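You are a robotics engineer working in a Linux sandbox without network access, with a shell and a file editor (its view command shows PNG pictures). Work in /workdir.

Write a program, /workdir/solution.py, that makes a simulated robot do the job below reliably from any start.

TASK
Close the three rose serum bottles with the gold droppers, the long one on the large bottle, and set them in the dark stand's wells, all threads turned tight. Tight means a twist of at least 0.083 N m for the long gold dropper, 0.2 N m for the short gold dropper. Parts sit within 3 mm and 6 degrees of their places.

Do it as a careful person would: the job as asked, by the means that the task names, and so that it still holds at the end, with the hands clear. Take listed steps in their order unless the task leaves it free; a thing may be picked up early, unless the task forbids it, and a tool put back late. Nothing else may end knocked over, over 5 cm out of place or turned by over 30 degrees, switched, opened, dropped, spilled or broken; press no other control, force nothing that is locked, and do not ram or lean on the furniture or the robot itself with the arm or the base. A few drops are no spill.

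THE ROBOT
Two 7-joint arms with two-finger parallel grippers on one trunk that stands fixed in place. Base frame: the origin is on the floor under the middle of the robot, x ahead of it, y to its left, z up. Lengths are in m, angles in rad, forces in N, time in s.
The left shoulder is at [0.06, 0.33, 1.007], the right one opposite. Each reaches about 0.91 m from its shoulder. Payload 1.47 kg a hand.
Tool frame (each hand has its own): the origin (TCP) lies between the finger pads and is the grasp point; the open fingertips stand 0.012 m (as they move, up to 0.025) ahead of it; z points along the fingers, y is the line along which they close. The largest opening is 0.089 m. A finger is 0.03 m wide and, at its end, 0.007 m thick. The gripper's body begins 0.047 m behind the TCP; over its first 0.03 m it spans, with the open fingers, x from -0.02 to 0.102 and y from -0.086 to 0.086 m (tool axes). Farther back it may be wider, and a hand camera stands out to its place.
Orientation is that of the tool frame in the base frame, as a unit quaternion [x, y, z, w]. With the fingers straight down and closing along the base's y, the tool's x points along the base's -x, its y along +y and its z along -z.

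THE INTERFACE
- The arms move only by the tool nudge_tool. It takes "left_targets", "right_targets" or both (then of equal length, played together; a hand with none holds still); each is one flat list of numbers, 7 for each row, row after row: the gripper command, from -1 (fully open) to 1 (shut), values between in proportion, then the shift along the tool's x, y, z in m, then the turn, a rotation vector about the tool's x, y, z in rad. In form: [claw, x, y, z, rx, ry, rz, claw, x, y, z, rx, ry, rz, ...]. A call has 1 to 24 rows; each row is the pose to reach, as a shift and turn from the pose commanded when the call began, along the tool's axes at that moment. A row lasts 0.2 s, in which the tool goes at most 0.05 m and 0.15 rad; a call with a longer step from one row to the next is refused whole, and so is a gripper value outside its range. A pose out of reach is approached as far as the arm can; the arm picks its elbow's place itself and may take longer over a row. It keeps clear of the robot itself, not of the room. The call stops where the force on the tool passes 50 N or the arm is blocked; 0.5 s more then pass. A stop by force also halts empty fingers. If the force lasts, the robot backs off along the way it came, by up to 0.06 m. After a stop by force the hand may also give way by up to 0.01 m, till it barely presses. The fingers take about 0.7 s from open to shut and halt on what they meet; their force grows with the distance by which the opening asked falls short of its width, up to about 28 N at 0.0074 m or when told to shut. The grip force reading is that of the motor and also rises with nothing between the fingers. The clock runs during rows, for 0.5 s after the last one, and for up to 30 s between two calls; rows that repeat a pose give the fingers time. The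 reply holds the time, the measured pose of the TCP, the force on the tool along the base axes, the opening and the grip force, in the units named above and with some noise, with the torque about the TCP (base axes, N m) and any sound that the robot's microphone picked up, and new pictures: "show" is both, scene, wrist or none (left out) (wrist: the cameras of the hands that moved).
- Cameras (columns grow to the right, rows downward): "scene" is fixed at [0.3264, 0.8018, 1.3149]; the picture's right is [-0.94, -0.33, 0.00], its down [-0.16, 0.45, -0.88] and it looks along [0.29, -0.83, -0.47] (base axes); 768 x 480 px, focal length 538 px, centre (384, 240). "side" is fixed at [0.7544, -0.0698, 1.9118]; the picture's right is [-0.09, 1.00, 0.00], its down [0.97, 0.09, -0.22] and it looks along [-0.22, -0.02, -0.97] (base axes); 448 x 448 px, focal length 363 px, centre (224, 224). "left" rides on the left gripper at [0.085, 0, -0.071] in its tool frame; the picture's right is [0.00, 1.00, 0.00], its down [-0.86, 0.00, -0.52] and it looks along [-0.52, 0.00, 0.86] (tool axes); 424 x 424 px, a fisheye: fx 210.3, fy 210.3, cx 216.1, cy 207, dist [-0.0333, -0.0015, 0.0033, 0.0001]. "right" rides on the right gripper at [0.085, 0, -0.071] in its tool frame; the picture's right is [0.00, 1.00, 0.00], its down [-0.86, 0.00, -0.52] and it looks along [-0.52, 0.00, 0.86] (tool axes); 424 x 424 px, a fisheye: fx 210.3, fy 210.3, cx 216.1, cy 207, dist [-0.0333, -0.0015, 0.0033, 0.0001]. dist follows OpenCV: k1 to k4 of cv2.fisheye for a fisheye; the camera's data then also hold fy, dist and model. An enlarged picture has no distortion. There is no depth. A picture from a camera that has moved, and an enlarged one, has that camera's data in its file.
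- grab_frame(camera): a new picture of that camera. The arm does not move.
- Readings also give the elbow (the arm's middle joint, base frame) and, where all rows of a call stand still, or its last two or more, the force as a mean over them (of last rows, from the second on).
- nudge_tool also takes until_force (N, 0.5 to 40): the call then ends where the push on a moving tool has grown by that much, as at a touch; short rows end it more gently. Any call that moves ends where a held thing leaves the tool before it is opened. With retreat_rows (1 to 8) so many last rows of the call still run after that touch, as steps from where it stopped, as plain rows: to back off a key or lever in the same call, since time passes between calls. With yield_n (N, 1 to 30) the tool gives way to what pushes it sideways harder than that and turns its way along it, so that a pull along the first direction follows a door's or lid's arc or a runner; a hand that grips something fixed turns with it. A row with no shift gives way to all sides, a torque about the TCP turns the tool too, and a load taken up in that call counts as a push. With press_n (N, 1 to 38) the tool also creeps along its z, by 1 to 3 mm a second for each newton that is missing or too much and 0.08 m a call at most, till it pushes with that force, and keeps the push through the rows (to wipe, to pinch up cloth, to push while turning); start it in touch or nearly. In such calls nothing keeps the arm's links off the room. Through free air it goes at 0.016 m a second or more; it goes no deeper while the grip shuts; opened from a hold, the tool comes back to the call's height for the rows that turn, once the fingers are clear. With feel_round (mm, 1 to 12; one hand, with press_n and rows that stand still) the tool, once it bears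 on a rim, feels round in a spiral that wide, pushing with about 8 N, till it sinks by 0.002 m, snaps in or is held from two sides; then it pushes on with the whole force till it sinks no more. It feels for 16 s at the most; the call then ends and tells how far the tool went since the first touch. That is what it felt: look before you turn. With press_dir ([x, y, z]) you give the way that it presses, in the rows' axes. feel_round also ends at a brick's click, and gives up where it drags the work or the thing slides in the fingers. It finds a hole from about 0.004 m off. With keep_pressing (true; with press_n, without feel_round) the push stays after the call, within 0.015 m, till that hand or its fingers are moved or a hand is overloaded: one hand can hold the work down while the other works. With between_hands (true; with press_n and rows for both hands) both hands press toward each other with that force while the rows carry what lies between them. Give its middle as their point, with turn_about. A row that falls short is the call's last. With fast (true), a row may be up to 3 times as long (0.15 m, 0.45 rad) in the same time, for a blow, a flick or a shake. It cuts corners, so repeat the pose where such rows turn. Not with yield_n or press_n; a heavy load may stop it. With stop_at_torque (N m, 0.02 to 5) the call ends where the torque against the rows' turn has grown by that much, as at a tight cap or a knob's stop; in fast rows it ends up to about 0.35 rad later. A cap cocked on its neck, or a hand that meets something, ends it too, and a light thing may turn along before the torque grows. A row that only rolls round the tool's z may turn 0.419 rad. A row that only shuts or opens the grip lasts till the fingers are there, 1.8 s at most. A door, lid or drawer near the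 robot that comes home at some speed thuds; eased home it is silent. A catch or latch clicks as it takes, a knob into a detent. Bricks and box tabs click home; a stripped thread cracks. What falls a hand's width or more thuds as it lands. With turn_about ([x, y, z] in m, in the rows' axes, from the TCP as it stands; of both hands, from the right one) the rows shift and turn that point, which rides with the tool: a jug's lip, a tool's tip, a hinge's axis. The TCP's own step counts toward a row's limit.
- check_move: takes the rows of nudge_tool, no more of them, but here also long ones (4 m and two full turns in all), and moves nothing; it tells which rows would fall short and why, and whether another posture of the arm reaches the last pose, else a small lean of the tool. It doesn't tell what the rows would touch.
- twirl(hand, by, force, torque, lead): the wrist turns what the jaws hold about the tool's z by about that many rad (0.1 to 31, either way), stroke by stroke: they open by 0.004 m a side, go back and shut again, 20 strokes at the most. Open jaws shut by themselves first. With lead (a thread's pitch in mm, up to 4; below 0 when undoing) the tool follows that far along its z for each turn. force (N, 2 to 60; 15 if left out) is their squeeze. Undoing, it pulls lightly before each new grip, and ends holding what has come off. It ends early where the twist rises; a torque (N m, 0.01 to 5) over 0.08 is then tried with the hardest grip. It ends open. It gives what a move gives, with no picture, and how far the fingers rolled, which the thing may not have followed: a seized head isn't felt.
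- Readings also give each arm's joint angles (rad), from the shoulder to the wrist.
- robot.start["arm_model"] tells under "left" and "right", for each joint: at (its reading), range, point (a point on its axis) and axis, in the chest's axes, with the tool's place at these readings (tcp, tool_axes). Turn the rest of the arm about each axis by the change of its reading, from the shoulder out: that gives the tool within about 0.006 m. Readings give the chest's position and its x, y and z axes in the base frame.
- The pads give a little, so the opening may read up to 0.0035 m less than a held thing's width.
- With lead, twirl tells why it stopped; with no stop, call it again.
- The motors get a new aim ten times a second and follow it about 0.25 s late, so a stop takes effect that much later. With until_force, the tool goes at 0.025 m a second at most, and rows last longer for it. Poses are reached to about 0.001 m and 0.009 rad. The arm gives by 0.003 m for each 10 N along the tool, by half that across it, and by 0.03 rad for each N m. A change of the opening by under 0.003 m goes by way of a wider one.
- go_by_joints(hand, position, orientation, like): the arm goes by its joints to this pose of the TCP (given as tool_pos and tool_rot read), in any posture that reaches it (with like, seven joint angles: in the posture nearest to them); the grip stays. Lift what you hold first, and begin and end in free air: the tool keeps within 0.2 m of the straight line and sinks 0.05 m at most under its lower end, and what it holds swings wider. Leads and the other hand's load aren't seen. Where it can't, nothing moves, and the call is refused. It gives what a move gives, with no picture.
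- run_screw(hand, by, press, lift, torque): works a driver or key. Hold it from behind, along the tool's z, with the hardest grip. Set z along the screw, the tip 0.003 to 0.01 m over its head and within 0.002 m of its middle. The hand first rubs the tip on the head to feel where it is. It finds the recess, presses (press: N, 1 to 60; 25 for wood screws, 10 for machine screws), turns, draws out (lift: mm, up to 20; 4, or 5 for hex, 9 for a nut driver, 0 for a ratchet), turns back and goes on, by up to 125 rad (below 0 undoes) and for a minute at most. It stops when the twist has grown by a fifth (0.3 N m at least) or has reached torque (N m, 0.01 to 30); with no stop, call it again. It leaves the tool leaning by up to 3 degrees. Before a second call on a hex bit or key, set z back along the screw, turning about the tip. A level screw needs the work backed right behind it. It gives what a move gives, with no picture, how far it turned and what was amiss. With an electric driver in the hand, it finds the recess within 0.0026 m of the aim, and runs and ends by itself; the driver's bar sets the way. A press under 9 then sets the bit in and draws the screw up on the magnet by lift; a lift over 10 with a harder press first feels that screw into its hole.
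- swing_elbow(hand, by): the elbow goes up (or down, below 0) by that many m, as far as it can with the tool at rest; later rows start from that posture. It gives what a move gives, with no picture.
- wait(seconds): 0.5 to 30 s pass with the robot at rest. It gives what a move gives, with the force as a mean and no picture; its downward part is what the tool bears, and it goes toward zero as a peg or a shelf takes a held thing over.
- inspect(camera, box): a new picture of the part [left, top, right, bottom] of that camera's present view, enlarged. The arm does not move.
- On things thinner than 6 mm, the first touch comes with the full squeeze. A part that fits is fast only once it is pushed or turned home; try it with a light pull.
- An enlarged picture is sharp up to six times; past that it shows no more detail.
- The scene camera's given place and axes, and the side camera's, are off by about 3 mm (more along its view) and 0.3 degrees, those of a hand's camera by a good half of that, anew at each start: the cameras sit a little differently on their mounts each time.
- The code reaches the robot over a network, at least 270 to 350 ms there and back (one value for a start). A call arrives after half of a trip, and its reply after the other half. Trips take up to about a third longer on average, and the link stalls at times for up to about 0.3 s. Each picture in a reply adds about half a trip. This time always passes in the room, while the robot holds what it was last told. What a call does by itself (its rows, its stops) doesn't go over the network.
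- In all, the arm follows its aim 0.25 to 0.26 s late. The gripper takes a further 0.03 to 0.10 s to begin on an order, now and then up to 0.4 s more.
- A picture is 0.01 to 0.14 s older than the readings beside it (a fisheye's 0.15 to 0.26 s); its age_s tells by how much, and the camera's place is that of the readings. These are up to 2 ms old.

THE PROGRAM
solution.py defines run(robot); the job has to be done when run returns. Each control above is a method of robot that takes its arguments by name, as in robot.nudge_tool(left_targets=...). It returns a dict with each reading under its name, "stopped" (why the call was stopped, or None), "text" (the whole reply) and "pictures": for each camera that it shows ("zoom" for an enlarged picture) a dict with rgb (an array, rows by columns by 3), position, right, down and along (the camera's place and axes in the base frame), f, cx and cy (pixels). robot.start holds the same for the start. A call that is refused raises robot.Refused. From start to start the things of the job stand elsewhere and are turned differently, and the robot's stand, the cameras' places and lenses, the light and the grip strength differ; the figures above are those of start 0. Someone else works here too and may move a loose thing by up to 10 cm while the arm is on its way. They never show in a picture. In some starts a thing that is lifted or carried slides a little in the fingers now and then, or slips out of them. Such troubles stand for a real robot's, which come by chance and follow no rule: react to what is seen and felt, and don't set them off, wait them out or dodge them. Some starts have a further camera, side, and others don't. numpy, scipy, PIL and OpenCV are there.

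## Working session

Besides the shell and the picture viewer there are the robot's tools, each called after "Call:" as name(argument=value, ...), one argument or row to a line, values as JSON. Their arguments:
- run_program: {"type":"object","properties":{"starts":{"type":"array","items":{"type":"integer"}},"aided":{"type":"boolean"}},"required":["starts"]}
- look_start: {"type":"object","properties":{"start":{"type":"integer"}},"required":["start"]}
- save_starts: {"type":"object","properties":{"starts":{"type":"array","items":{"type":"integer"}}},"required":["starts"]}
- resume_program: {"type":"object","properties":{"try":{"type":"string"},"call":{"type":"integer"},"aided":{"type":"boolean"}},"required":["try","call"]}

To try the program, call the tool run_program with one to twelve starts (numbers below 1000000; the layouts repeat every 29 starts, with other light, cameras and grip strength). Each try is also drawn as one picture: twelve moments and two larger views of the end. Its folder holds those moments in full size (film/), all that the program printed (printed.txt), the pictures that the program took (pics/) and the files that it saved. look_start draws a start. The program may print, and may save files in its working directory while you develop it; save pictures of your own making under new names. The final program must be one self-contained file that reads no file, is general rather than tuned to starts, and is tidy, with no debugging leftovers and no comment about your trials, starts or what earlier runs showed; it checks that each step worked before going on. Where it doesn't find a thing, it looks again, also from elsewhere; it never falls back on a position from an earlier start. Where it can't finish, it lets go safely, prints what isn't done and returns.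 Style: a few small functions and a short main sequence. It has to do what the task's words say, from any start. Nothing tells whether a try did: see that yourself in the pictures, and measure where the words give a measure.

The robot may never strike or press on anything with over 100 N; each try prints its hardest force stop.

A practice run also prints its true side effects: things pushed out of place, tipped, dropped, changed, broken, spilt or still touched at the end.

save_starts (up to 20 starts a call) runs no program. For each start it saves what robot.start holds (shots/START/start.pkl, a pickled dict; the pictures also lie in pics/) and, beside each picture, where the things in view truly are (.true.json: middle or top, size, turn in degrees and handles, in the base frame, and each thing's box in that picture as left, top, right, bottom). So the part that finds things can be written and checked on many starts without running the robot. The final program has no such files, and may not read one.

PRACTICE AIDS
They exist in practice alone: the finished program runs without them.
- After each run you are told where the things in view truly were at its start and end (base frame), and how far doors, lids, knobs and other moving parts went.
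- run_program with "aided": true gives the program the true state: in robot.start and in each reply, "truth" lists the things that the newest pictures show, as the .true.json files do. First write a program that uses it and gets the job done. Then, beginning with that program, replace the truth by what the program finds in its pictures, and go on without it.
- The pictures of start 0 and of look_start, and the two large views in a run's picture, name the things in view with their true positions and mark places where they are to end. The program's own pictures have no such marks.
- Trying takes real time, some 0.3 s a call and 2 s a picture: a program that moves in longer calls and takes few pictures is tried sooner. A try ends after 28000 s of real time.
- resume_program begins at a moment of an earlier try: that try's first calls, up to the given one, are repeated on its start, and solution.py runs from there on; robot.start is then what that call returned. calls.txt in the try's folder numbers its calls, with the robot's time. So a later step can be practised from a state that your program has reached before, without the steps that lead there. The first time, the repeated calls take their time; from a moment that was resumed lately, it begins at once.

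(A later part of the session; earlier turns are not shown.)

```bash
cd /workdir; cat src/c_arm.py src/d_bench.py
```

```text
# ---------------------------------------------------------------- the arms

FINGERS_DOWN = Rot.from_quat([0, 1, 0, 0])
OPEN = 0.089
HOME_JOINTS = [-0.55, -0.3, 0.0, 2.05, 0.0, 1.35, 0.0]
SIDE_JOINTS = [0.8, 0.1, 0.2, 2.5, -2.4, 1.2, -0.2]
SIDE_GATE = Pose(np.array([0.45, 0.0, 1.04]), spin(-0.15) * tip(-1.4) * FINGERS_DOWN)


def fingertips(opening):
    """How far the fingertips stand ahead of the TCP."""
    return np.sqrt(0.055 ** 2 - (opening / 2 - 0.009) ** 2) - 0.03


def hand_boxes(opening):
    """The room that a hand takes up, as boxes in the tool frame."""
    gap, end = 500 * opening, 1000 * fingertips(opening)
    finger = np.array([[(-15, 15), (gap, gap + 7.5), (end - 10, end)], [(-16, 16), (gap, gap + 14), (-45, end - 10)]])
    other_finger = finger.copy()
    other_finger[:, 1] = -finger[:, 1, ::-1]
    links = min(gap + 51, 87)
    return np.vstack([finger, other_finger, [
        [(-18, 18), (-links, links), (-90, -42)],
        [(-28, 28), (-52, 52), (-150, -47)],
        [(-57, 0), (-19, 19), (-130, -84)],
        [(72, 111), (-14, 14), (-103, -66)],
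        [(28, 85), (-8, 8), (-150, -85)],
        [(-45, 45), (-45, 45), (-290, -150)]]]) / 1000


@dataclass
class Grip:
    """How a thing sits between the fingers."""
    origin: np.ndarray                # of the thing, in the tool frame
    pitch: float                      # of the hand against the thing's axis, toward the camera
    width: float

    @classmethod
    def on(cls, kind, pitch, depth=0.007):
        across = abs(pitch) > 0.6
        height, width = (kind.waist, 2 * kind.radius) if across else (kind.grip_from + depth, kind.grip_width)
        axis = (tip(pitch) * FINGERS_DOWN).inv().apply(UP)
        return cls((fingertips(width) - depth) * UP - height * axis, pitch, width)

    @property
    def opening(self):
        return self.width + 0.014

    def tool(self, place, turn):
        rot = place.rot * spin(turn) * tip(self.pitch) * FINGERS_DOWN
        return Pose(place.pos - rot.apply(self.origin), rot)

    def thing(self, tool):
        return Pose(tool.world(self.origin), tool.rot * (tip(self.pitch) * FINGERS_DOWN).inv())

    def as_found(self, tool, thing):
        """The grip that the fingers make of a thing that stands so in the hand."""
        axis = tool.rot.inv().apply(thing.axis)
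        middle = (self.origin @ tool.rot.inv().apply(self.thing(tool).axis))
        centre = tool.local(thing.at(-middle)) * [1, 0, 1]
        pitch = np.arctan2(axis[0], -axis[2])
        return Grip(centre + middle * (tip(pitch) * FINGERS_DOWN).inv().apply(UP), pitch, self.width)


class Arm:
    def __init__(self, robot, side, readings):
        self.robot, self.side, self.readings = robot, side, readings
        self.sign = 1 if side == "left" else -1
        self.shoulder = np.array([0.06, 0.33 * self.sign, 1.007])
        self.home = self.above(np.array([0.36, 0.52 * self.sign, 1.08]), np.pi)
        self.lens = robot.start["pictures"][side]
        self.mount = CAMERA_MOUNT
        self.opening = OPEN

    def call(self, control, **arguments):
        reply = getattr(self.robot, control)(**arguments)
        self.readings.update(reply)
        return reply

    def read(self, name):
        return self.readings[f"{self.side}_{name}"]

    @property
    def pose(self):
        return Pose(np.array(self.read("tool_pos")), Rot.from_quat(self.read("tool_rot")))

    @property
    def sideways(self):
        """Whether the arm is in its posture for holding from the side, with the camera below."""
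        return self.pose.rot.apply([1, 0, 0])[2] < -0.7

    @property
    def loaded(self):
        return self.opening == 0 and self.read("gripper_width") > 0.003

    @property
    def pressing(self):
        return self.read("contact_force")[2] > 2.5

    def bearing(self, pos):
        return np.arctan2(*(pos - self.shoulder)[1::-1])

    def attitude(self, pose):
        """The hand's roll and its lean against the arm; the roll cannot pass 0 or a full turn."""
        turn = spin(-self.bearing(pose.pos)) * pose.rot * FINGERS_DOWN.inv()
        roll = 2 * np.arctan2(*turn.as_quat()[2:]) % (2 * np.pi)
        return np.r_[roll, (turn * spin(-roll)).as_rotvec()[:2]]

    def roll(self, pose):
        return self.attitude(pose)[0]

    def above(self, pos, roll, *lean):
        leaning = Rot.from_rotvec([*lean, 0] if lean else [0, 0, 0])
        return Pose(pos, spin(self.bearing(pos)) * leaning * spin(roll) * FINGERS_DOWN)

    def reaches(self, pose):
        """Whether the arm gets there without stretching out, rolling too far or straightening its wrist."""
        wrist = pose.at(-0.247) - self.shoulder
        stretch = np.hypot(wrist @ pose.axis, np.linalg.norm(np.cross(wrist, pose.axis)) - 0.076)
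        outward, aside, _ = spin(-self.bearing(pose.pos)).apply(pose.axis)
        rolled = self.roll(pose) - np.pi
        return 0.24 < stretch < 0.635 and abs(rolled) < 2.6 and abs(rolled + 1.3 * aside) < 2.75 and -0.52 < outward < 0.35

    def path(self, start, end, step, bend=0.0):
        """Poses along a line that is straight or bent to one side, easing off toward its end."""
        ends = [np.r_[pose.pos, self.attitude(pose)] for pose in (start, end)]
        change = ends[1] - ends[0]
        nearest = min(flat_distance(pos, self.shoulder) for pos in np.linspace(start.pos, end.pos, 5))
        swing = abs(change[3]) + flat_distance(end.pos, start.pos) / nearest + np.linalg.norm(change[4:])
        count = int(np.ceil(1.2 * max((np.linalg.norm(change[:3]) + 2 * abs(bend)) / step, swing / 0.145, 1e-3)))
        shares = np.arange(1, count + 1) / count
        shares += 0.2 * np.sin(np.pi * shares) / np.pi
        rows = ends[0] + np.outer(shares, change)
        rows[:, :3] += np.outer(np.sin(np.pi * shares), spin(np.arctan2(change[1], change[0])).apply([0, bend, 0]))
        return [self.above(row[:3], *row[3:]) for row in rows]

    def play(self, poses, **options):
        """Run through the poses; returns why the arm stopped early, if it did."""
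        base, claw = self.pose, float(np.clip(1 - 2 * self.opening / OPEN, -1, 1))
        for first in range(0, len(poses), 24):
            rows = [[claw, *base.local(pose.pos), *(base.rot.inv() * pose.rot).as_rotvec()] for pose in poses[first:first + 24]]
            stopped = self.call("nudge_tool", **{f"{self.side}_targets": np.ravel(rows).tolist()}, **options)["stopped"]
            if stopped:
                return stopped
            base = poses[first:first + 24][-1]

    def follow(self, poses, **options):
        """Go through free air; returns whether the hand got to the last pose."""
        stopped = self.play(poses + poses[-1:], **options)
        if stopped:
            raise Trouble(f"the {self.side} hand was stopped on its way ({stopped})")
        return np.linalg.norm(self.pose.pos - poses[-1].pos) < 0.005

    def move(self, pose, step=0.04, **options):
        if not any(self.follow(self.path(self.pose, pose, step), **options) for _ in range(2)):
            raise Trouble(f"the {self.side} hand could not reach its place")

    def creep(self, pose, step=0.005):
        """Go slowly near things, giving up at a touch."""
        self.move(pose, step, until_force=5)

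    def feel(self, z, step=0.0012):
        """Go down toward the height z till a touch; returns whether there was one."""
        return bool(self.play(self.path(self.pose, self.pose.at_level(z), step), until_force=3)) or self.pressing

    def feel_round(self):
        """Press down lightly and search for the way in."""
        down = self.pose.rot.inv().apply(-UP).tolist()
        self.play([self.pose] * 3, press_n=5, feel_round=3, press_dir=down)

    def settle(self, pose, point=(0, 0, 0)):
        """Correct the hand's place till a point of the tool frame is where it is at the given pose."""
        for _ in range(3):
            now = self.pose
            error = pose.world(point) - now.world(point)
            if np.linalg.norm(error) < 0.0006 or self.pressing:
                break
            self.play([now.shifted(error)] * 2)

    def open_to(self, opening):
        self.opening = min(opening, OPEN)
        self.play([self.pose])

    def rise(self, z=TRAVEL_Z):
        if self.pose.pos[2] < z - 0.002:
            self.move(self.pose.at_level(z), 0.025)

    def change_posture(self, pose, joints):
        self.call("go_by_joints", hand=self.side, position=pose.pos.tolist(), orientation=pose.rot.as_quat().tolist(),
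                  like=joints)

    def go_home(self):
        if np.linalg.norm(self.pose.pos - self.home.pos) < 0.01:
            return
        self.rise()
        self.follow(self.path(self.pose, SIDE_GATE if self.sideways else self.home, 0.04))
        if np.abs(np.subtract(self.read("joint angles"), HOME_JOINTS)).max() > 0.4:
            self.change_posture(self.home, HOME_JOINTS)

    def wide_view(self):
        return View(self.call("grab_frame", camera=self.side)["pictures"][self.side], self.pose.pos, self.mount)

    def close_view(self, points, margin=20):
        """An enlarged picture of some points in space."""
        pose = self.pose
        pixels = project(self.lens, CAMERA_AXES @ pose.rot.as_matrix().T, pose.world(self.mount), points)
        size = self.lens["rgb"].shape[0]
        half = np.clip(np.ptp(pixels, axis=0).max() / 2 + margin, 36, size / 2)
        centre = np.clip((pixels.min(0) + pixels.max(0)) / 2, half, size - half)
        picture = self.call("inspect", camera=self.side, box=[int(v) for v in (*(centre - half), *(centre + half))])
        return View(picture["pictures"]["zoom"], self.pose.pos, self.mount)

    def finger_views(self):
        return [self.close_view(self.pose.world([[0, y, 0]]), margin=40) for y in (-0.048, 0.048)]


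# ---------------------------------------------------------------- planning

CLEAR = 0.012                         # more room than this is no better
TIGHT = 0.004                         # less room than this will not do
SLIDE = 0.011                         # allowance for a load that slides in the fingers
TURNS = np.radians(np.arange(0, 360, 15))
BENDS = (0.0, 0.04, -0.04, 0.08, -0.08, 0.12, -0.12)


class Bench:
    """What is known of the table and of the things on it."""

    def __init__(self):
        self.board = self.edge = self.crate = self.stand = self.rack = self.fixed = None
        self.bottles, self.droppers = [], []

    def furnish(self, survey):
        """Take the places of the large things from a survey."""
        if not self.board:
            self.board, self.edge, self.crate = survey.board, survey.table_edge(), survey.crate()
        self.stand, self.rack = survey.stand(), survey.rack()
        back, middle = 1000 * self.crate.pos[:2]
        row = block(span(back - 20, back + 40, 30), span(-560, 640, 15), span(760, 910, 25))
        self.fixed = np.vstack([block([1000 * self.edge], span(-400, 400), span(660, 755)),
                                self.crate.world(CRATE.room), row[np.abs(1000 * row[:, 1] - middle) > 170]])

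    def missing(self, with_droppers=True):
        """The kinds of the parts that have not been found."""
        wanted = [kind for _, kind, _ in WELLS]
        wanted += [DROPPER_FOR[kind] for kind in wanted if with_droppers]
        capped = [DROPPER_FOR[bottle.bare] for bottle in self.bottles if bottle.kind is not bottle.bare]
        for kind in capped + [thing.bare for thing in self.bottles + self.droppers]:
            if kind in wanted:
                wanted.remove(kind)
        return wanted

    def add(self, thing):
        if thing:
            (self.bottles if thing.bare in CAPPED else self.droppers).append(thing)

    def floor(self, points):
        """Height of the surface under some points."""
        return np.where(self.board.covers(points), BOARD_TOP, np.where(points[..., 0] > self.edge, TABLE_TOP, 0))

    def others(self, thing):
        return [other for other in self.bottles + self.droppers if other is not thing]

    def obstacles(self, *without):
        things = [thing for thing in [self.stand, self.rack, *self.bottles, *self.droppers] if thing not in without]
        return np.vstack([self.fixed] + [thing.world(thing.kind.room) for thing in things])

    def around(self, thing, place):
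        """What the hand must miss with a thing in this place; that which a dropper hangs in does not count."""
        hangs = thing in self.droppers and not place.lying
        return self.obstacles(thing, *[other for other in [self.rack, *self.bottles] if hangs and other.covers(place.pos)])

    def room(self, pose, boxes, obstacles):
        """How far some boxes in the frame of pose stay from the obstacles.  Room over the table counts threefold."""
        points, low, high = np.ascontiguousarray(pose.local(obstacles).T), boxes[..., :1], boxes[..., 1:]
        near = points[:, np.maximum(low.min(0) - points, points - high.max(0)).max(0) < CLEAR]
        apart = np.maximum(low - near, near - high).max(1).min(initial=CLEAR)
        corners = pose.world(boxes[:, (0, 1, 2), list(product((0, 1), repeat=3))].reshape(-1, 3))
        return min(apart, 3 * (corners[:, 2] - self.floor(corners)).min())

    def dropper_for(self, bottle):
        wanted = DROPPER_FOR[bottle.bare]
        return next((dropper for dropper in self.droppers if dropper.kind is wanted and not dropper.lying), None)

    def slots(self):
        return [Thing(self.rack.world([x, 0, RACK.top]), kind=SHORT) for x in RACK_SLOTS]

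    def free_slots(self, dropper):
        return [Hole(slot.at(0.004), rim=-0.004) for slot in self.slots()
                if all(flat_distance(slot.pos, other.pos) > 0.02 for other in self.others(dropper))]

    def wells(self):
        return [(kind, Hole(self.stand.world([x, 0, WELL_FLOOR]), rim=STAND.top - WELL_FLOOR)) for x, kind, _ in WELLS]

    def in_stand(self, bottle):
        return any(bottle.sits_in(*well) for well in self.wells())

    def empty_wells(self):
        return [well for well in self.wells() if not any(bottle.sits_in(*well) for bottle in self.bottles)]

    def unfinished(self):
        return ([f"a {kind.name} was not found" for kind in self.missing()] +
                [f"a {bottle.kind.name} is not closed tight" for bottle in self.bottles if not bottle.tight] +
                [f"a {bottle.kind.name} is not in its well" for bottle in self.bottles if not self.in_stand(bottle)])

    def edge_spots(self, bottle):
        """Places along the front edge of the board."""
        inward = self.board.rot.inv().apply([1, 0, 0])[1]
        y = np.sign(inward) * (bottle.kind.radius + 0.008 - BOARD.size[1] / 2)
        return [Pose(self.board.world([x, y, 0])) for x in np.arange(-0.27, 0.271, 0.01)]


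@dataclass
class Plan:
    """How a thing is taken to a goal."""
    arm: Arm
    thing: Thing
    grip: Grip
    pick: Pose                        # of the hand
    goal: Pose                        # of the thing
    turn: float                       # of the hand about the thing, at the goal

    @property
    def end(self):
        return self.grip.tool(self.goal, self.turn)


def free_turns(bench, arm, grip, thing, place):
    """(rating, turn) for the ways to have the hand at a thing in this place, the best first."""
    options, obstacles = [], bench.around(thing, place)
    for turn in TURNS:
        tool = grip.tool(place, turn)
        if tool.axis[2] < 0.01 and arm.reaches(tool) and arm.reaches(tool.at_level(max(TRAVEL_Z, tool.pos[2]))):
            room = bench.room(tool, hand_boxes(grip.opening), obstacles)
            if room > (-0.002 if place.lying else TIGHT):
                options.append((room - 0.001 * abs(arm.roll(tool) - np.pi), turn))
    return sorted(options, reverse=True)


def routes(bench, plan, start):
    """Ways for the loaded hand from start to over its goal, each as low as the things on it allow."""
    arm, grip, obstacles = plan.arm, plan.grip, bench.obstacles(plan.thing)
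    load, hand = plan.thing.kind.bounds, hand_boxes(grip.width)

    def lowest(tool):
        while min(bench.room(grip.thing(tool).shifted(-SLIDE * UP), load, obstacles), bench.room(tool, hand, obstacles)) < 0.006:
            tool = tool.shifted(0.005 * UP)
        return tool.pos[2]

    for bend in BENDS:
        way = [start] + arm.path(start, plan.end, 0.02, bend)
        apart = np.abs(np.subtract.outer(range(len(way)), range(len(way))))
        levels = np.max([lowest(tool) for tool in way] - 0.02 * np.maximum(apart - 1, 0), 1)
        way = [tool.at_level(z) for tool, z in zip(way, levels)]
        if all(map(arm.reaches, way)):
            yield way


def best_route(bench, plan):
    """The route on which the load is least exposed: short, low and away from the table's edge."""
    def exposure(way):
        points = np.array([plan.grip.thing(tool).at(plan.thing.kind.bottom) for tool in way])
        return np.sum(points[:, 2] - bench.floor(points - [0.04, 0, 0]))

    way = min(routes(bench, plan, plan.arm.pose), key=exposure, default=None)
    if not way:
        raise Trouble(f"there is no way for the {plan.thing.kind.name}")
    return way


def plan_transfer(bench, arms, thing, goal):
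    """The plan with the most room for taking a thing to its goal, or None."""
    pitches = range(0, 21, 5) if not thing.lying else (70, 90, 110, -70, -90, -110) if goal.lying else range(55, 91, 5)
    options = []
    for arm, pitch in product(arms, np.radians(pitches)):
        grip = Grip.on(thing.kind, pitch, 0.005 if thing.lying else 0.007)
        for here, first in free_turns(bench, arm, grip, thing, thing)[:1]:
            for there, last in free_turns(bench, arm, grip, thing, goal)[:4]:
                plan = Plan(arm, thing, grip, grip.tool(thing, first), goal, last)
                options.append((min(here, there) + 0.1 * there - 0.01 * (np.pi - plan.pick.tilt), plan))
    return next((plan for _, plan in sorted(options, key=lambda option: -option[0]) if any(routes(bench, plan, plan.pick))), None)


def plan_put_down(bench, plan):
    """A plan for getting the load safely out of the hand again, or None."""
    arm, thing = plan.arm, plan.thing
    places = parking_places(bench, [arm], thing) if thing in bench.bottles else bench.free_slots(thing)
    plans = (replace(plan, goal=place, turn=turn) for place in places
             for _, turn in free_turns(bench, arm, plan.grip, thing, place)[:1])
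    return next((plan for plan in plans if any(routes(bench, plan, arm.pose))), None)


def plan_hold(bench, arms, bottle, place):
    """(room, grip, tool pose) for the left hand's hold on a bottle at this place, with the right one screwing."""
    left, right = arms
    kind, obstacles = bottle.bare, bench.obstacles(bottle)
    cap = Grip.on(CAPPED[kind], 0)
    highest = cap.tool(place, 0).pos - DROPPER_FOR[kind].bottom * UP + 0.03 * UP
    standing = bench.room(place.shifted(CLEAR * UP), kind.bounds, obstacles)
    if standing < CLEAR or place.pos[1] < -0.2 or not right.reaches(right.above(highest, np.pi)):
        return -1.0, None, None
    sweep = min(bench.room(cap.tool(place, turn), hand_boxes(cap.opening), obstacles) for turn in TURNS[::2])
    grip = Grip.on(replace(kind, waist=kind.waist + 0.0025), -1.4 if kind is SMALL else -1.25, depth=0.017)
    options = [(-1.0, 0.0, None)]
    for yaw in (0, -0.15, 0.15, -0.3, 0.3):
        tool = grip.tool(place, yaw)
        if 0.35 < left.roll(tool) < 1.1 and flat_distance(tool.pos, left.shoulder) > 0.43:
            way = [tool.shifted(-back * spin(yaw).apply([1, 0, 0])) for back in (0, 0.03, 0.06)]
            options.append((min(bench.room(pose, hand_boxes(grip.opening + 0.008), obstacles) for pose in way), -abs(yaw), tool))
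    room, _, tool = max(options, key=lambda option: option[:2])
    return min(room, sweep), grip, tool


def work_places(bench, arms, bottle):
    """Places where the bottle can be held and closed, the roomiest first."""
    stands_firm = bottle.tilt < 0.07 and np.ptp(bench.floor(bottle.world(bottle.kind.room))) == 0
    here = [Pose(bottle.pos)] if stands_firm else []
    rated = [(plan_hold(bench, arms, bottle, place)[0], place) for place in here + bench.edge_spots(bottle)]
    rated = [(room + (place in here) - 0.01 * flat_distance(place.pos, bottle.pos) - 0.005 * abs(place.pos[1]), place)
             for room, place in rated if room > 2 * TIGHT]
    return [place for _, place in sorted(rated, key=lambda pair: -pair[0])]


def parking_places(bench, arms, bottle):
    """Free places in the back half of the board; first those that both hands reach, then the nearest."""
    obstacles, grip = bench.obstacles(bottle), Grip.on(bottle.kind, 0)
    rated = []
    for pos in bench.board.world(block(span(-260, 260, 20), span(-75, 75, 15), (0,))):
        hands = sum(arm.reaches(arm.above(grip.tool(Pose(pos), 0).pos, np.pi)) for arm in arms)
        way = flat_distance(pos, bottle.pos)
        if hands and way > 0.04 and pos[0] > bench.board.pos[0] - 0.01 and flat_distance(obstacles, pos).min() > 0.04:
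            rated.append((way - hands, Pose(pos)))
    return [place for _, place in sorted(rated, key=lambda pair: pair[0])]


def rescue_places(bench, thing):
    """Places for a thing that lies on its side: first upright ones, then ones where it lies along the board."""
    spots, obstacles = bench.board.world(block(span(-240, 240, 40), span(-60, 60, 40), (0,))), bench.obstacles(thing)
    spots = sorted(spots, key=lambda pos: 0.4 * pos[0] + 0.1 * abs(pos[1]) - min(flat_distance(obstacles, pos).min(), 0.09))[:8]
    upright = [Pose(pos) for pos in spots] if thing in bench.bottles else bench.free_slots(thing)
    turned = [spin(heading) * tip(np.pi / 2) for heading in (1.3, -1.3)]
    middle = [thing.kind.radius, 0, (thing.kind.bottom + thing.kind.top) / 2]
    return upright + [Pose(pos - rot.apply(middle), rot) for pos in spots for rot in turned]
```

```bash
cd /workdir; cat src/e_job.py; cat devtail.py sabotage.py
```

```text
# ---------------------------------------------------------------- finding things

SURVEY_STOPS = [(0.60, 0.40, 0.0), (0.60, 0.24, 0.0), (0.60, 0.08, 0.4), (0.55, 0.08, -2.5), (0.55, 0.32, -2.5)]
SURVEY_SHIFTS = np.array([(0, 0, 0), (0.05, 0.05, -0.05), (0.03, -0.07, -0.07)])


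def take_turn(arms, arm):
    """Send the other arm out of the way, unless it is holding a bottle."""
    for other in arms:
        if other is not arm and not other.sideways:
            other.go_home()
    return arm


def nearest_arm(arms, thing):
    return take_turn(arms, min(arms, key=lambda arm: flat_distance(arm.shoulder, thing.pos)))


def calibrate(arm):
    """Find where the hand's camera really sits."""
    views = []
    for roll in (0.5 * np.pi, 1.5 * np.pi):
        arm.move(arm.above(np.array([0.55, 0.34 * arm.sign, 0.98]), roll))
        views += arm.finger_views()
    arm.mount = arm.mount + mount_error(views, arm.read("gripper_width"))


def wide_views(arms, shift):
    views = []
    for arm in arms:
        take_turn(arms, arm).opening = OPEN
        arm.rise()
        for x, y, roll in SURVEY_STOPS:
            arm.move(arm.above(np.array([x, y * arm.sign, 1.05]) + shift, np.pi + roll * arm.sign))
            views.append(arm.wide_view())
    return views


def close_views(arm, thing, roll=None):
    """Two enlarged pictures of a thing from different sides, the last with the hand at the given roll."""
    if roll is None:
        roll = np.pi + np.sign(np.pi - arm.roll(arm.pose) + 1e-6) * np.pi / 4
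    points = thing.world(np.vstack(thing.kind.parts))
    views = []
    arm.rise()
    for roll in (roll + np.sign(np.pi - roll + 1e-6) * np.pi / 2, roll):
        pos = np.r_[points.mean(0)[:2], TRAVEL_Z]
        while flat_distance(pos, arm.shoulder) > 0.675:
            pos -= 0.005 * spin(arm.bearing(pos)).apply([1, 0, 0])
        arm.move(arm.above(pos, roll))
        views.append(arm.close_view(points))
    return views


def identify(bench, views, options, known=None):
    """The one of these guesses that close views bear out, with its place corrected, or None."""
    turns = [0.05] * 3 if options[0].lying else [0, 0, 0.02 * (options[0].kind is STAND)]
    fits = [fit(guess, views, [0.004, 0.004, 0.003] + turns, bench.others(known)) for guess in options]
    found, scores = max(fits, key=lambda pair: pair[1].mean())
    if found.bare in CAPPED and not found.lying:
        askew, better = fit(found, views, [0.005, 0.005, 0.001, 0.12, 0.12, 0], bench.others(known))
        if better.mean() > scores.mean() + 0.06 and askew.tilt > 0.07:
            found, scores = askew, better
    if found.kind is not STAND:
        found.put(found.pos, found.axis)
    return found if scores.min() > GOOD_FIT else None


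def measure(bench, arm, thing, roll=None):
    """Correct a thing's place from close by."""
    options = [thing, thing.reversed()] if thing.kind is STAND else [thing]
    found = identify(bench, close_views(arm, thing, roll), options, thing)
    if not found:
        raise Trouble(f"the {thing.kind.name} is not where it was")
    thing.pos, thing.rot = found.pos, found.rot


def ways_to_lie(kind, spot):
    """A thing lying flat or propped up, with its waist or its shoulder over a spot on the table."""
    for heading, tilt, height in product(TURNS[::3], (1.57, 1.33, 1.09), (kind.waist, 2 * kind.waist)):
        rot = spin(heading) * tip(tilt)
        yield Thing(spot + kind.radius * np.sin(tilt) * UP - height * rot.apply(UP) * [1, 1, 0], rot, kind)


def guesses(bench, survey, kinds, lying):
    """Things of these kinds that the wide views may show, the likeliest first."""
    known = bench.bottles + bench.droppers
    zone = ~bench.crate.covers(survey.GRID) & (survey.X > bench.edge) & (survey.X < bench.crate.pos[0] - 0.04)
    for thing in known:
        zone &= flat_distance(survey.GRID, thing.at(thing.kind.waist)) > thing.kind.radius + 0.008
    options = []
    for spot in survey.amber_spots(BOARD_TOP + np.array([0.006, 0.013, 0.02] if lying else [0.029, 0.039, 0.049]), zone)[:8]:
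        spot[2] = bench.floor(spot) + WELL_FLOOR * bench.stand.covers(spot)
        for kind in kinds:
            options += ways_to_lie(kind, spot) if lying else [Thing(spot, kind=kind)]
    spread = [0.005, 0.005, 0, 0, 0, 0.15] if lying else [0.008, 0.008, 0.003, 0, 0, 0]
    return [thing for thing in survey.rated(options, spread, known) if not bench.crate.covers(thing.at(thing.kind.waist))]


def search(arms, bench, survey, lying):
    """Check the guesses for what is still missing from close by."""
    tried = []
    for guess in guesses(bench, survey, set(bench.missing(lying)), lying):
        middle = guess.at(guess.kind.waist)
        if guess.kind in bench.missing(lying) and all(flat_distance(middle, place) > 0.02 for place in tried) and len(tried) < 5:
            tried.append(middle)
            guess.put(guess.pos, guess.axis)
            options = [guess, replace(guess, kind=CAPPED[guess.kind])] if guess.kind in CAPPED else [guess]
            bench.add(identify(bench, close_views(nearest_arm(arms, guess), options[-1]), options))


def look_at_rack(arms, bench):
    views = close_views(take_turn(arms, arms[1]), replace(bench.rack, kind=RACK_LOAD))
    bench.droppers = []
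    for slot in bench.slots():
        bench.add(identify(bench, views, [slot, replace(slot, kind=LONG)]))


def look_round(arms, bench):
    """Find everything anew; look again from elsewhere while something is missing."""
    tightened = [bottle for bottle in bench.bottles if bottle.tight]
    bench.bottles = []
    for shift in SURVEY_SHIFTS:
        survey = Survey(wide_views(arms, shift), bench.board)
        bench.furnish(survey)
        look_at_rack(arms, bench)
        for lying in (False, True):
            if bench.missing(lying):
                search(arms, bench, survey, lying)
        if not bench.missing():
            break
    for bottle in bench.bottles:
        before, now = ([other for other in group if other.kind is bottle.kind] for group in (tightened, bench.bottles))
        bottle.tight = len(before) >= len(now) or any(flat_distance(other.pos, bottle.pos) < 0.01 for other in before)


# ---------------------------------------------------------------- handling

def reach_for(arm, grip, tool):
    """Come down with open fingers round a thing."""
    arm.opening = grip.opening
    arm.move(tool.at_level(max(TRAVEL_Z, tool.pos[2] + 0.04)))
    arm.creep(tool)
    arm.settle(tool)


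def seize(arm, grip, thing):
    arm.open_to(0)
    if abs(arm.read("gripper_width") - grip.width) > 0.0036:
        arm.open_to(grip.opening)
        raise Trouble(f"the {arm.side} hand missed the {thing.kind.name}")


def check_grip(bench, plan):
    """See that the load is still in the hand, and how far it has slid."""
    arm, grip, thing, tool = plan.arm, plan.grip, plan.thing, plan.arm.pose
    if not arm.loaded:
        raise Trouble(f"the {thing.kind.name} slipped out of the fingers")
    held = replace(thing, **vars(grip.thing(tool)))
    if thing.kind.teat and arm.read("gripper_width") < 0.014:       # only the teat is still held
        held = held.at_level(tool.at(fingertips(0.01))[2] + 0.012 - thing.kind.top)
    held, _ = fit(held, [arm.close_view(held.world(thing.kind.room))], [0, 0, 0.005, 0, 0, 0], bench.others(thing))
    grip.origin = tool.local(held.pos)


def carry(bench, plan):
    """Take the load over to its goal, with a look at it where the way is highest."""
    way = best_route(bench, plan)
    plan.arm.creep(way[0])
    top = np.argmax([tool.pos[2] for tool in way])
    if top:
        plan.arm.follow(way[1:top + 1])
    check_grip(bench, plan)
    if not plan.arm.follow(best_route(bench, plan)):
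        raise Trouble(f"the {plan.thing.kind.name} did not get to its place")


def set_down(bench, plan):
    """Lower the load, centring each end of it over the rim of a hole, and let go when it rests."""
    arm, grip, thing, in_hole = plan.arm, plan.grip, plan.thing, isinstance(plan.goal, Hole)
    for end, gap in product(sorted({thing.kind.bottom * in_hole, 0.0}), (SLIDE + 0.002, 0.004)):
        check_grip(bench, plan)
        over = plan.end.shifted((gap - end + (in_hole and plan.goal.rim)) * UP)
        touched = arm.feel(over.pos[2], 0.004)
        arm.settle(over, grip.origin + over.rot.inv().apply(end * UP))
    touched = touched or arm.feel(plan.end.pos[2] - SLIDE)
    for may_search in (in_hole, False):
        if arm.pose.pos[2] > plan.end.pos[2] + 0.003:
            check_grip(bench, plan)
        if arm.pose.pos[2] > plan.end.pos[2] + (0.004 if in_hole else SLIDE):
            if not may_search:
                raise Trouble(f"the {thing.kind.name} did not go home")
            arm.feel_round()
    if not touched or not arm.loaded:
        raise Trouble(f"the {thing.kind.name} did not come to rest")
    thing.put(np.r_[grip.thing(arm.pose).pos[:2], plan.goal.pos[2]], plan.goal.axis)
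    arm.open_to(grip.opening)
    arm.rise()


def transfer(bench, arms, choice, thing, goal):
    """Take a thing to its goal with one of the arms of the choice; if that fails, put it down safely."""
    plan = plan_transfer(bench, choice, thing, goal)
    if plan:
        arm = take_turn(arms, plan.arm)
        measure(bench, arm, thing, arm.roll(plan.pick))
        plan = plan_transfer(bench, [arm], thing, goal)
    if not plan:
        raise Trouble(f"there is no room to move the {thing.kind.name}")
    reach_for(arm, plan.grip, plan.pick)
    seize(arm, plan.grip, thing)
    plan.grip = plan.grip.as_found(arm.pose, thing)
    try:
        carry(bench, plan)
        set_down(bench, plan)
    except Trouble:
        plan = arm.loaded and plan_put_down(bench, plan)
        if plan:
            carry(bench, plan)
            set_down(bench, plan)
        raise
    return arm


def hold(bench, arms, bottle):
    """Take the bottle from the side with the left hand."""
    room, grip, tool = plan_hold(bench, arms, bottle, bottle)
    if room < TIGHT:
        raise Trouble(f"there is no room to hold the {bottle.kind.name}")
    left, right = arms
    for arm in arms:
        arm.go_home()
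    left.change_posture(SIDE_GATE, SIDE_JOINTS)
    left.opening = grip.opening + 0.008
    before = tool.shifted(-0.06 * tool.axis * [1, 1, 0])
    left.move(before.at_level(TRAVEL_Z))
    left.creep(before)
    measure(bench, right, bottle)
    tool = Pose(bottle.pos - tool.rot.apply(grip.origin), tool.rot)
    left.creep(tool)
    left.settle(tool)
    seize(left, grip, bottle)


def let_go(arms):
    """Set down whatever is still held, open both hands and draw them back."""
    for arm in arms[::-1]:
        if arm.loaded and not arm.sideways:
            arm.feel(TABLE_TOP, 0.004)
        if arm.opening == 0:
            arm.open_to(arm.read("gripper_width") + 0.02)
        if arm.sideways and arm.pose.pos[2] < 0.9:
            arm.move(arm.pose.shifted(-0.06 * arm.pose.axis * [1, 1, 0]), 0.015)
        arm.go_home()


def screw_tight(bench, arm, bottle):
    """Turn the dropper that sits on a held bottle till it is tight."""
    dropper = Thing(bottle.at(bottle.kind.seat + 0.004), kind=DROPPER_FOR[bottle.bare])
    measure(bench, arm, dropper, np.pi)
    grip = Grip.on(dropper.kind, 0)
    reach_for(arm, grip, grip.tool(Pose(np.r_[bottle.pos[:2], dropper.pos[2]]), arm.bearing(bottle.pos) + np.pi))
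    for _ in range(4):
        reply = arm.call("twirl", hand=arm.side, by=2 * np.pi, force=20, lead=THREAD_PITCH, torque=dropper.kind.twist)
        if "rose to the torque" in reply["text"]:
            break
    else:
        raise Trouble(f"the {dropper.kind.name} does not get tight")
    dropper.pos = bottle.at(bottle.kind.seat)
    measure(bench, arm, dropper)
    if dropper.pos[2] - bottle.pos[2] > bottle.kind.seat + 0.004:
        raise Trouble(f"the {dropper.kind.name} is stuck above its seat")
    bottle.tight = True


# ---------------------------------------------------------------- the job

def move_to_one_of(bench, arms, thing, places):
    """Take a thing to the first of the places that it can be brought to; returns whether there was one."""
    for place in places:
        if flat_distance(place.pos, thing.pos) < 1e-6:
            return True
        if plan_transfer(bench, arms, thing, place):
            measure(bench, transfer(bench, arms, arms, thing, place), thing)
            return True
    return False


def stand_up(bench, arms):
    """Set upright what lies on its side; some things have to be turned round first."""
    for thing in 2 * (bench.bottles + bench.droppers):
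        if thing.lying:
            move_to_one_of(bench, arms, thing, rescue_places(bench, thing))


def park_one(bench, arms, bottles):
    """Make way by taking one of the bottles to the back half of the board."""
    if not any(move_to_one_of(bench, arms, bottle, parking_places(bench, arms, bottle)[:12]) for bottle in bottles):
        raise Trouble("there is no room to go on")


def close_bottle(bench, arms, bottle):
    right = arms[1]
    hold(bench, arms, bottle)
    measure(bench, right, bottle)
    if bottle.kind in CAPPED:
        dropper = bench.dropper_for(bottle)
        transfer(bench, arms, [right], dropper, Hole(bottle.at(bottle.kind.top - 0.008), rim=0.008))
        bench.droppers.remove(dropper)
        bottle.kind = CAPPED[bottle.kind]
    screw_tight(bench, right, bottle)
    let_go(arms)


def close_bottles(bench, arms):
    """Close the bottles that can be closed, the small ones first."""
    for _ in range(7):
        standing = sorted((bottle for bottle in bench.bottles if not bottle.lying), key=lambda bottle: bottle.kind.radius)
        waiting = [bottle for bottle in standing if not bottle.tight and (bottle.kind not in CAPPED or bench.dropper_for(bottle))]
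        if not waiting:
            return
        for bottle in waiting:
            if move_to_one_of(bench, arms, bottle, work_places(bench, arms, bottle)[:6]):
                close_bottle(bench, arms, bottle)
                break
        else:
            in_front = [bottle for bottle in standing if bottle.pos[0] < bench.board.pos[0] - 0.02]
            park_one(bench, arms, sorted(in_front, key=lambda bottle: abs(bottle.pos[1] - 0.05)))


def fill_wells(bench, arms):
    for _ in range(6):
        measure(bench, nearest_arm(arms, bench.stand), bench.stand)
        loose = [bottle for bottle in bench.bottles if bottle.tight and not bottle.lying and not bench.in_stand(bottle)]
        if not loose:
            return
        pairs = [(bottle, well) for kind, well in bench.empty_wells() for bottle in loose if bottle.bare is kind]
        if not any(move_to_one_of(bench, arms, bottle, [well]) for bottle, well in pairs):
            park_one(bench, arms, loose)


def check_result(bench, arms):
    for bottle in bench.bottles:
        measure(bench, nearest_arm(arms, bottle), bottle)
    if bench.unfinished():
        raise Trouble("some of the work is left")


def run(robot):
    warnings.simplefilter("ignore", RuntimeWarning)
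    readings, bench = dict(robot.start), Bench()
    arms = [Arm(robot, side, readings) for side in ("left", "right")]
    for arm in arms:
        arm.change_posture(arm.home, HOME_JOINTS)
    for arm in arms:
        calibrate(take_turn(arms, arm))
    for _ in range(6):
        try:
            let_go(arms)
            look_round(arms, bench)
            stand_up(bench, arms)
            close_bottles(bench, arms)
            fill_wells(bench, arms)
            check_result(bench, arms)
            break
        except (Trouble, robot.Refused) as trouble:
            print("Trouble:", trouble)
    else:
        print("Not done:", "; ".join(bench.unfinished()))
    with suppress(Trouble, robot.Refused):
        let_go(arms)


# ================================================================ development tracing
import pickle as _pk, time as _tm, traceback as _tb, builtins as _bi
np.set_printoptions(precision=4, suppress=True, linewidth=200)
_S = dict(n=0, truth={}, seen={}, k=0, log=None, time=0)
def _log(*a):
    _bi.print(*a, file=_S['log'], flush=True)
def print(*a):
    _bi.print(f"[{_S['n']}]", *a); _log('PRINT', *a)
_NAMES = ('small rose', 'large rose', 'short gold', 'long gold', 'dark wood', 'pipette h')
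def _true_pose(t):
    c = np.array(t['centre']); return c
def _note_truth(o):
    T = o.get('truth')
    if T is None: return
    T = T['things'] if isinstance(T, dict) else T
    _S['now'] = [t for t in T if t['name'].startswith(_NAMES)]
    _S['all'] = T
    for t in _S['now']:
        _S['seen'][(t['name'], tuple(t['centre']))] = t
class _Proxy:
    def __init__(s, r):
        s.r = r; s.start = dict(r.start); s.Refused = r.Refused
        if not {'left', 'right'} <= set(s.start.get('pictures') or ()):
            s.start.update(r.wait(seconds=0.5)); s.start['pictures'] = {h: r.grab_frame(camera=h)['pictures'][h] for h in ('left', 'right')}
        s.last = dict(s.start); _note_truth(r.start)
    def __getattr__(s, name):
        def f(**k):
            try: o = getattr(s.r, name)(**k)
            except Exception as e:
                _log('REFUSED', name, str(e)[:300]); raise
            _S['n'] += 1; s.last.update(o); _S['last'] = s.last
            if o.get('pictures'): _note_truth(o)
            h = k.get('hand') or k.get('camera') or ('left' if 'left_targets' in k else 'right')
            if name in ('inspect', 'grab_frame'):
                _log(_S['n'], name, h, 'T', [(t['name'][:7], t['centre'], t['tilt']) for t in _S.get('now', [])]); return o
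            g = lambda x: o.get(h + '_' + x, s.last.get(h + '_' + x))
            rows = len(k.get(h + '_targets', [])) // 7
            ex = [l for l in o['text'].split('\n') if not l.startswith(('left', 'right', 'chest', 'time_s'))]
            _log(_S['n'], f"t={o.get('time_s')}", name[:6], h[0], rows, {a: b for a, b in k.items() if a in ('until_force', 'by', 'torque', 'press_n')} or '', 'p', g('tool_pos'), 'F', g('contact_force'),
                 'T', g('wrist_torque'), 'w', g('gripper_width'), 'q', np.round(g('joint angles'), 1).tolist(), 'ez', g('elbow')[2], ex or '')
            return o
        return f
def _pack(v):
    lens = dict(v.lens); lens['rgb'] = cv2.imencode('.png', lens['rgb'])[1]
    return lens, v.tcp, v.tool.inv().apply(v.eye - v.tcp)
def _dump(name, obj):
    _S['k'] += 1; fn = f"d{_S['n']:03d}_{_S['k']:03d}_{name}.pkl"; _pk.dump(obj, open(fn, 'wb')); return fn
def _kname(k): return next(n for n, v in dict(SMALL=SMALL, LARGE=LARGE, SHORT=SHORT, LONG=LONG, STAND=STAND, RACK=RACK, CSMALL=CAPPED[SMALL], CLARGE=CAPPED[LARGE]).items() if v is k)
def _vs_truth(th):
    key = {'small bottle': 'small rose', 'large bottle': 'large rose', 'short dropper': 'short gold', 'long dropper': 'long gold', 'stand': 'dark wood'}[th.kind.name]
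    mid = {'small rose': .029, 'large rose': .056, 'short gold': -.010, 'long gold': -.036, 'dark wood': .01}[key]
    c = th.at(mid); T = [t for t in _S.get('now', []) if t['name'].startswith(key)]
    if not T: return ''
    t = min(T, key=lambda t: np.linalg.norm(c - t['centre']))
    return f"err {np.round((c - t['centre']) * 1000, 1)} true {t['centre']} tilt {t['tilt']} yaw {t['yaw']}"
_fit = fit
def fit(thing, views, spread, *a, **k):
    found, sc = _fit(thing, views, spread, *a, **k)
    if views[0].lens.get('model') != 'fisheye':
        fn = _dump('fit', dict(kind=_kname(thing.kind), pos=thing.pos, rot=thing.rot, views=[_pack(v) for v in views], spread=spread, found=(found.pos, found.rot), scores=sc, truth=_S.get('now')))
        _log('   FIT', _kname(thing.kind), found.pos, 'moved', np.round((found.pos - thing.pos) * 1000, 1), 'tilt %.1f' % np.degrees(found.tilt), 'sc', sc.round(2), _vs_truth(found), fn[:8])
    return found, sc
_wide = wide_views
def wide_views(*a, **k):
    _S['seen'] = {}; v = _wide(*a, **k); _dump('wide', dict(views=[_pack(x) for x in v], truth=list(_S['seen'].values()))); return v
_me = mount_error
def mount_error(views, o):
    e = _me(views, o); _dump('mount', dict(views=[_pack(x) for x in views], o=o)); _log('   MOUNT', e * 1000); return e
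def _traced(name):
    f = globals()[name]
    def g(*a, **k):
        d = [f"{x.kind.name}@{x.pos}" if isinstance(x, Thing) else f"->{x.pos}" for x in [getattr(y, 'end', y) for y in a] if isinstance(x, Pose)] + [f'pitch {np.degrees(y.grip.pitch):.0f}' for y in a if isinstance(y, Plan)]
        _log('>>', name, *d, f'cpu {_tm.process_time():.0f}')
        try: return f(*a, **k)
        except Trouble as e:
            _log('!!', name, e); raise
    globals()[name] = g
for _n in ('look_round', 'transfer', 'hold', 'screw_tight', 'let_go', 'carry', 'set_down', 'stand_up', 'park_one', 'close_bottle', 'fill_wells', 'check_result', 'search'): _traced(_n)
_lr = look_round
def look_round(arms, bench):
    _lr(arms, bench)
    _log('   BENCH board', bench.board.pos, 'edge %.3f' % bench.edge, 'crate', bench.crate.pos, 'rack', bench.rack.pos, 'stand', bench.stand.pos, 'missing', [k.name for k in bench.missing()])
    for t in bench.bottles + bench.droppers: _log('   FOUND', _kname(t.kind), t.pos, 'tilt %.0f' % np.degrees(t.tilt), t.tight)
_run = run
def run(robot):
    _S['log'] = open('log.txt', 'w')
    try: _run(_Proxy(robot))
    except Exception:
        _log(_tb.format_exc()); _bi.print(_tb.format_exc()[-900:])
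    _log('END cpu', _tm.process_time())

# ---- practice only: let things fall on purpose
_carry0 = carry
_SAB = dict(n=0)
def carry(bench, plan):
    key = _kname(plan.thing.kind)
    todo = [s for s in SABOTAGE if s[0] == key]
    if todo and not plan.thing.lying:
        s = todo[0]; SABOTAGE.remove(s); arm = plan.arm
        way = best_route(bench, plan); arm.creep(way[0])
        part = [t.shifted(s[2] * UP) for t in way[:1 + int(s[1] * (len(way) - 1))]]
        arm.move(part[0]); arm.follow(part)
        if s[3]: arm.move(Pose(arm.pose.pos, Rot.from_rotvec(s[3] * spin(s[4] + 1000 * plan.thing.pos[1] // 10).apply([1, 0, 0])) * arm.pose.rot))
        _log('SABOTAGE', s); arm.open_to(0.06); arm.play([arm.pose] * 4); arm.open_to(0)
        raise Trouble('dropped on purpose')
    return _carry0(bench, plan)
```

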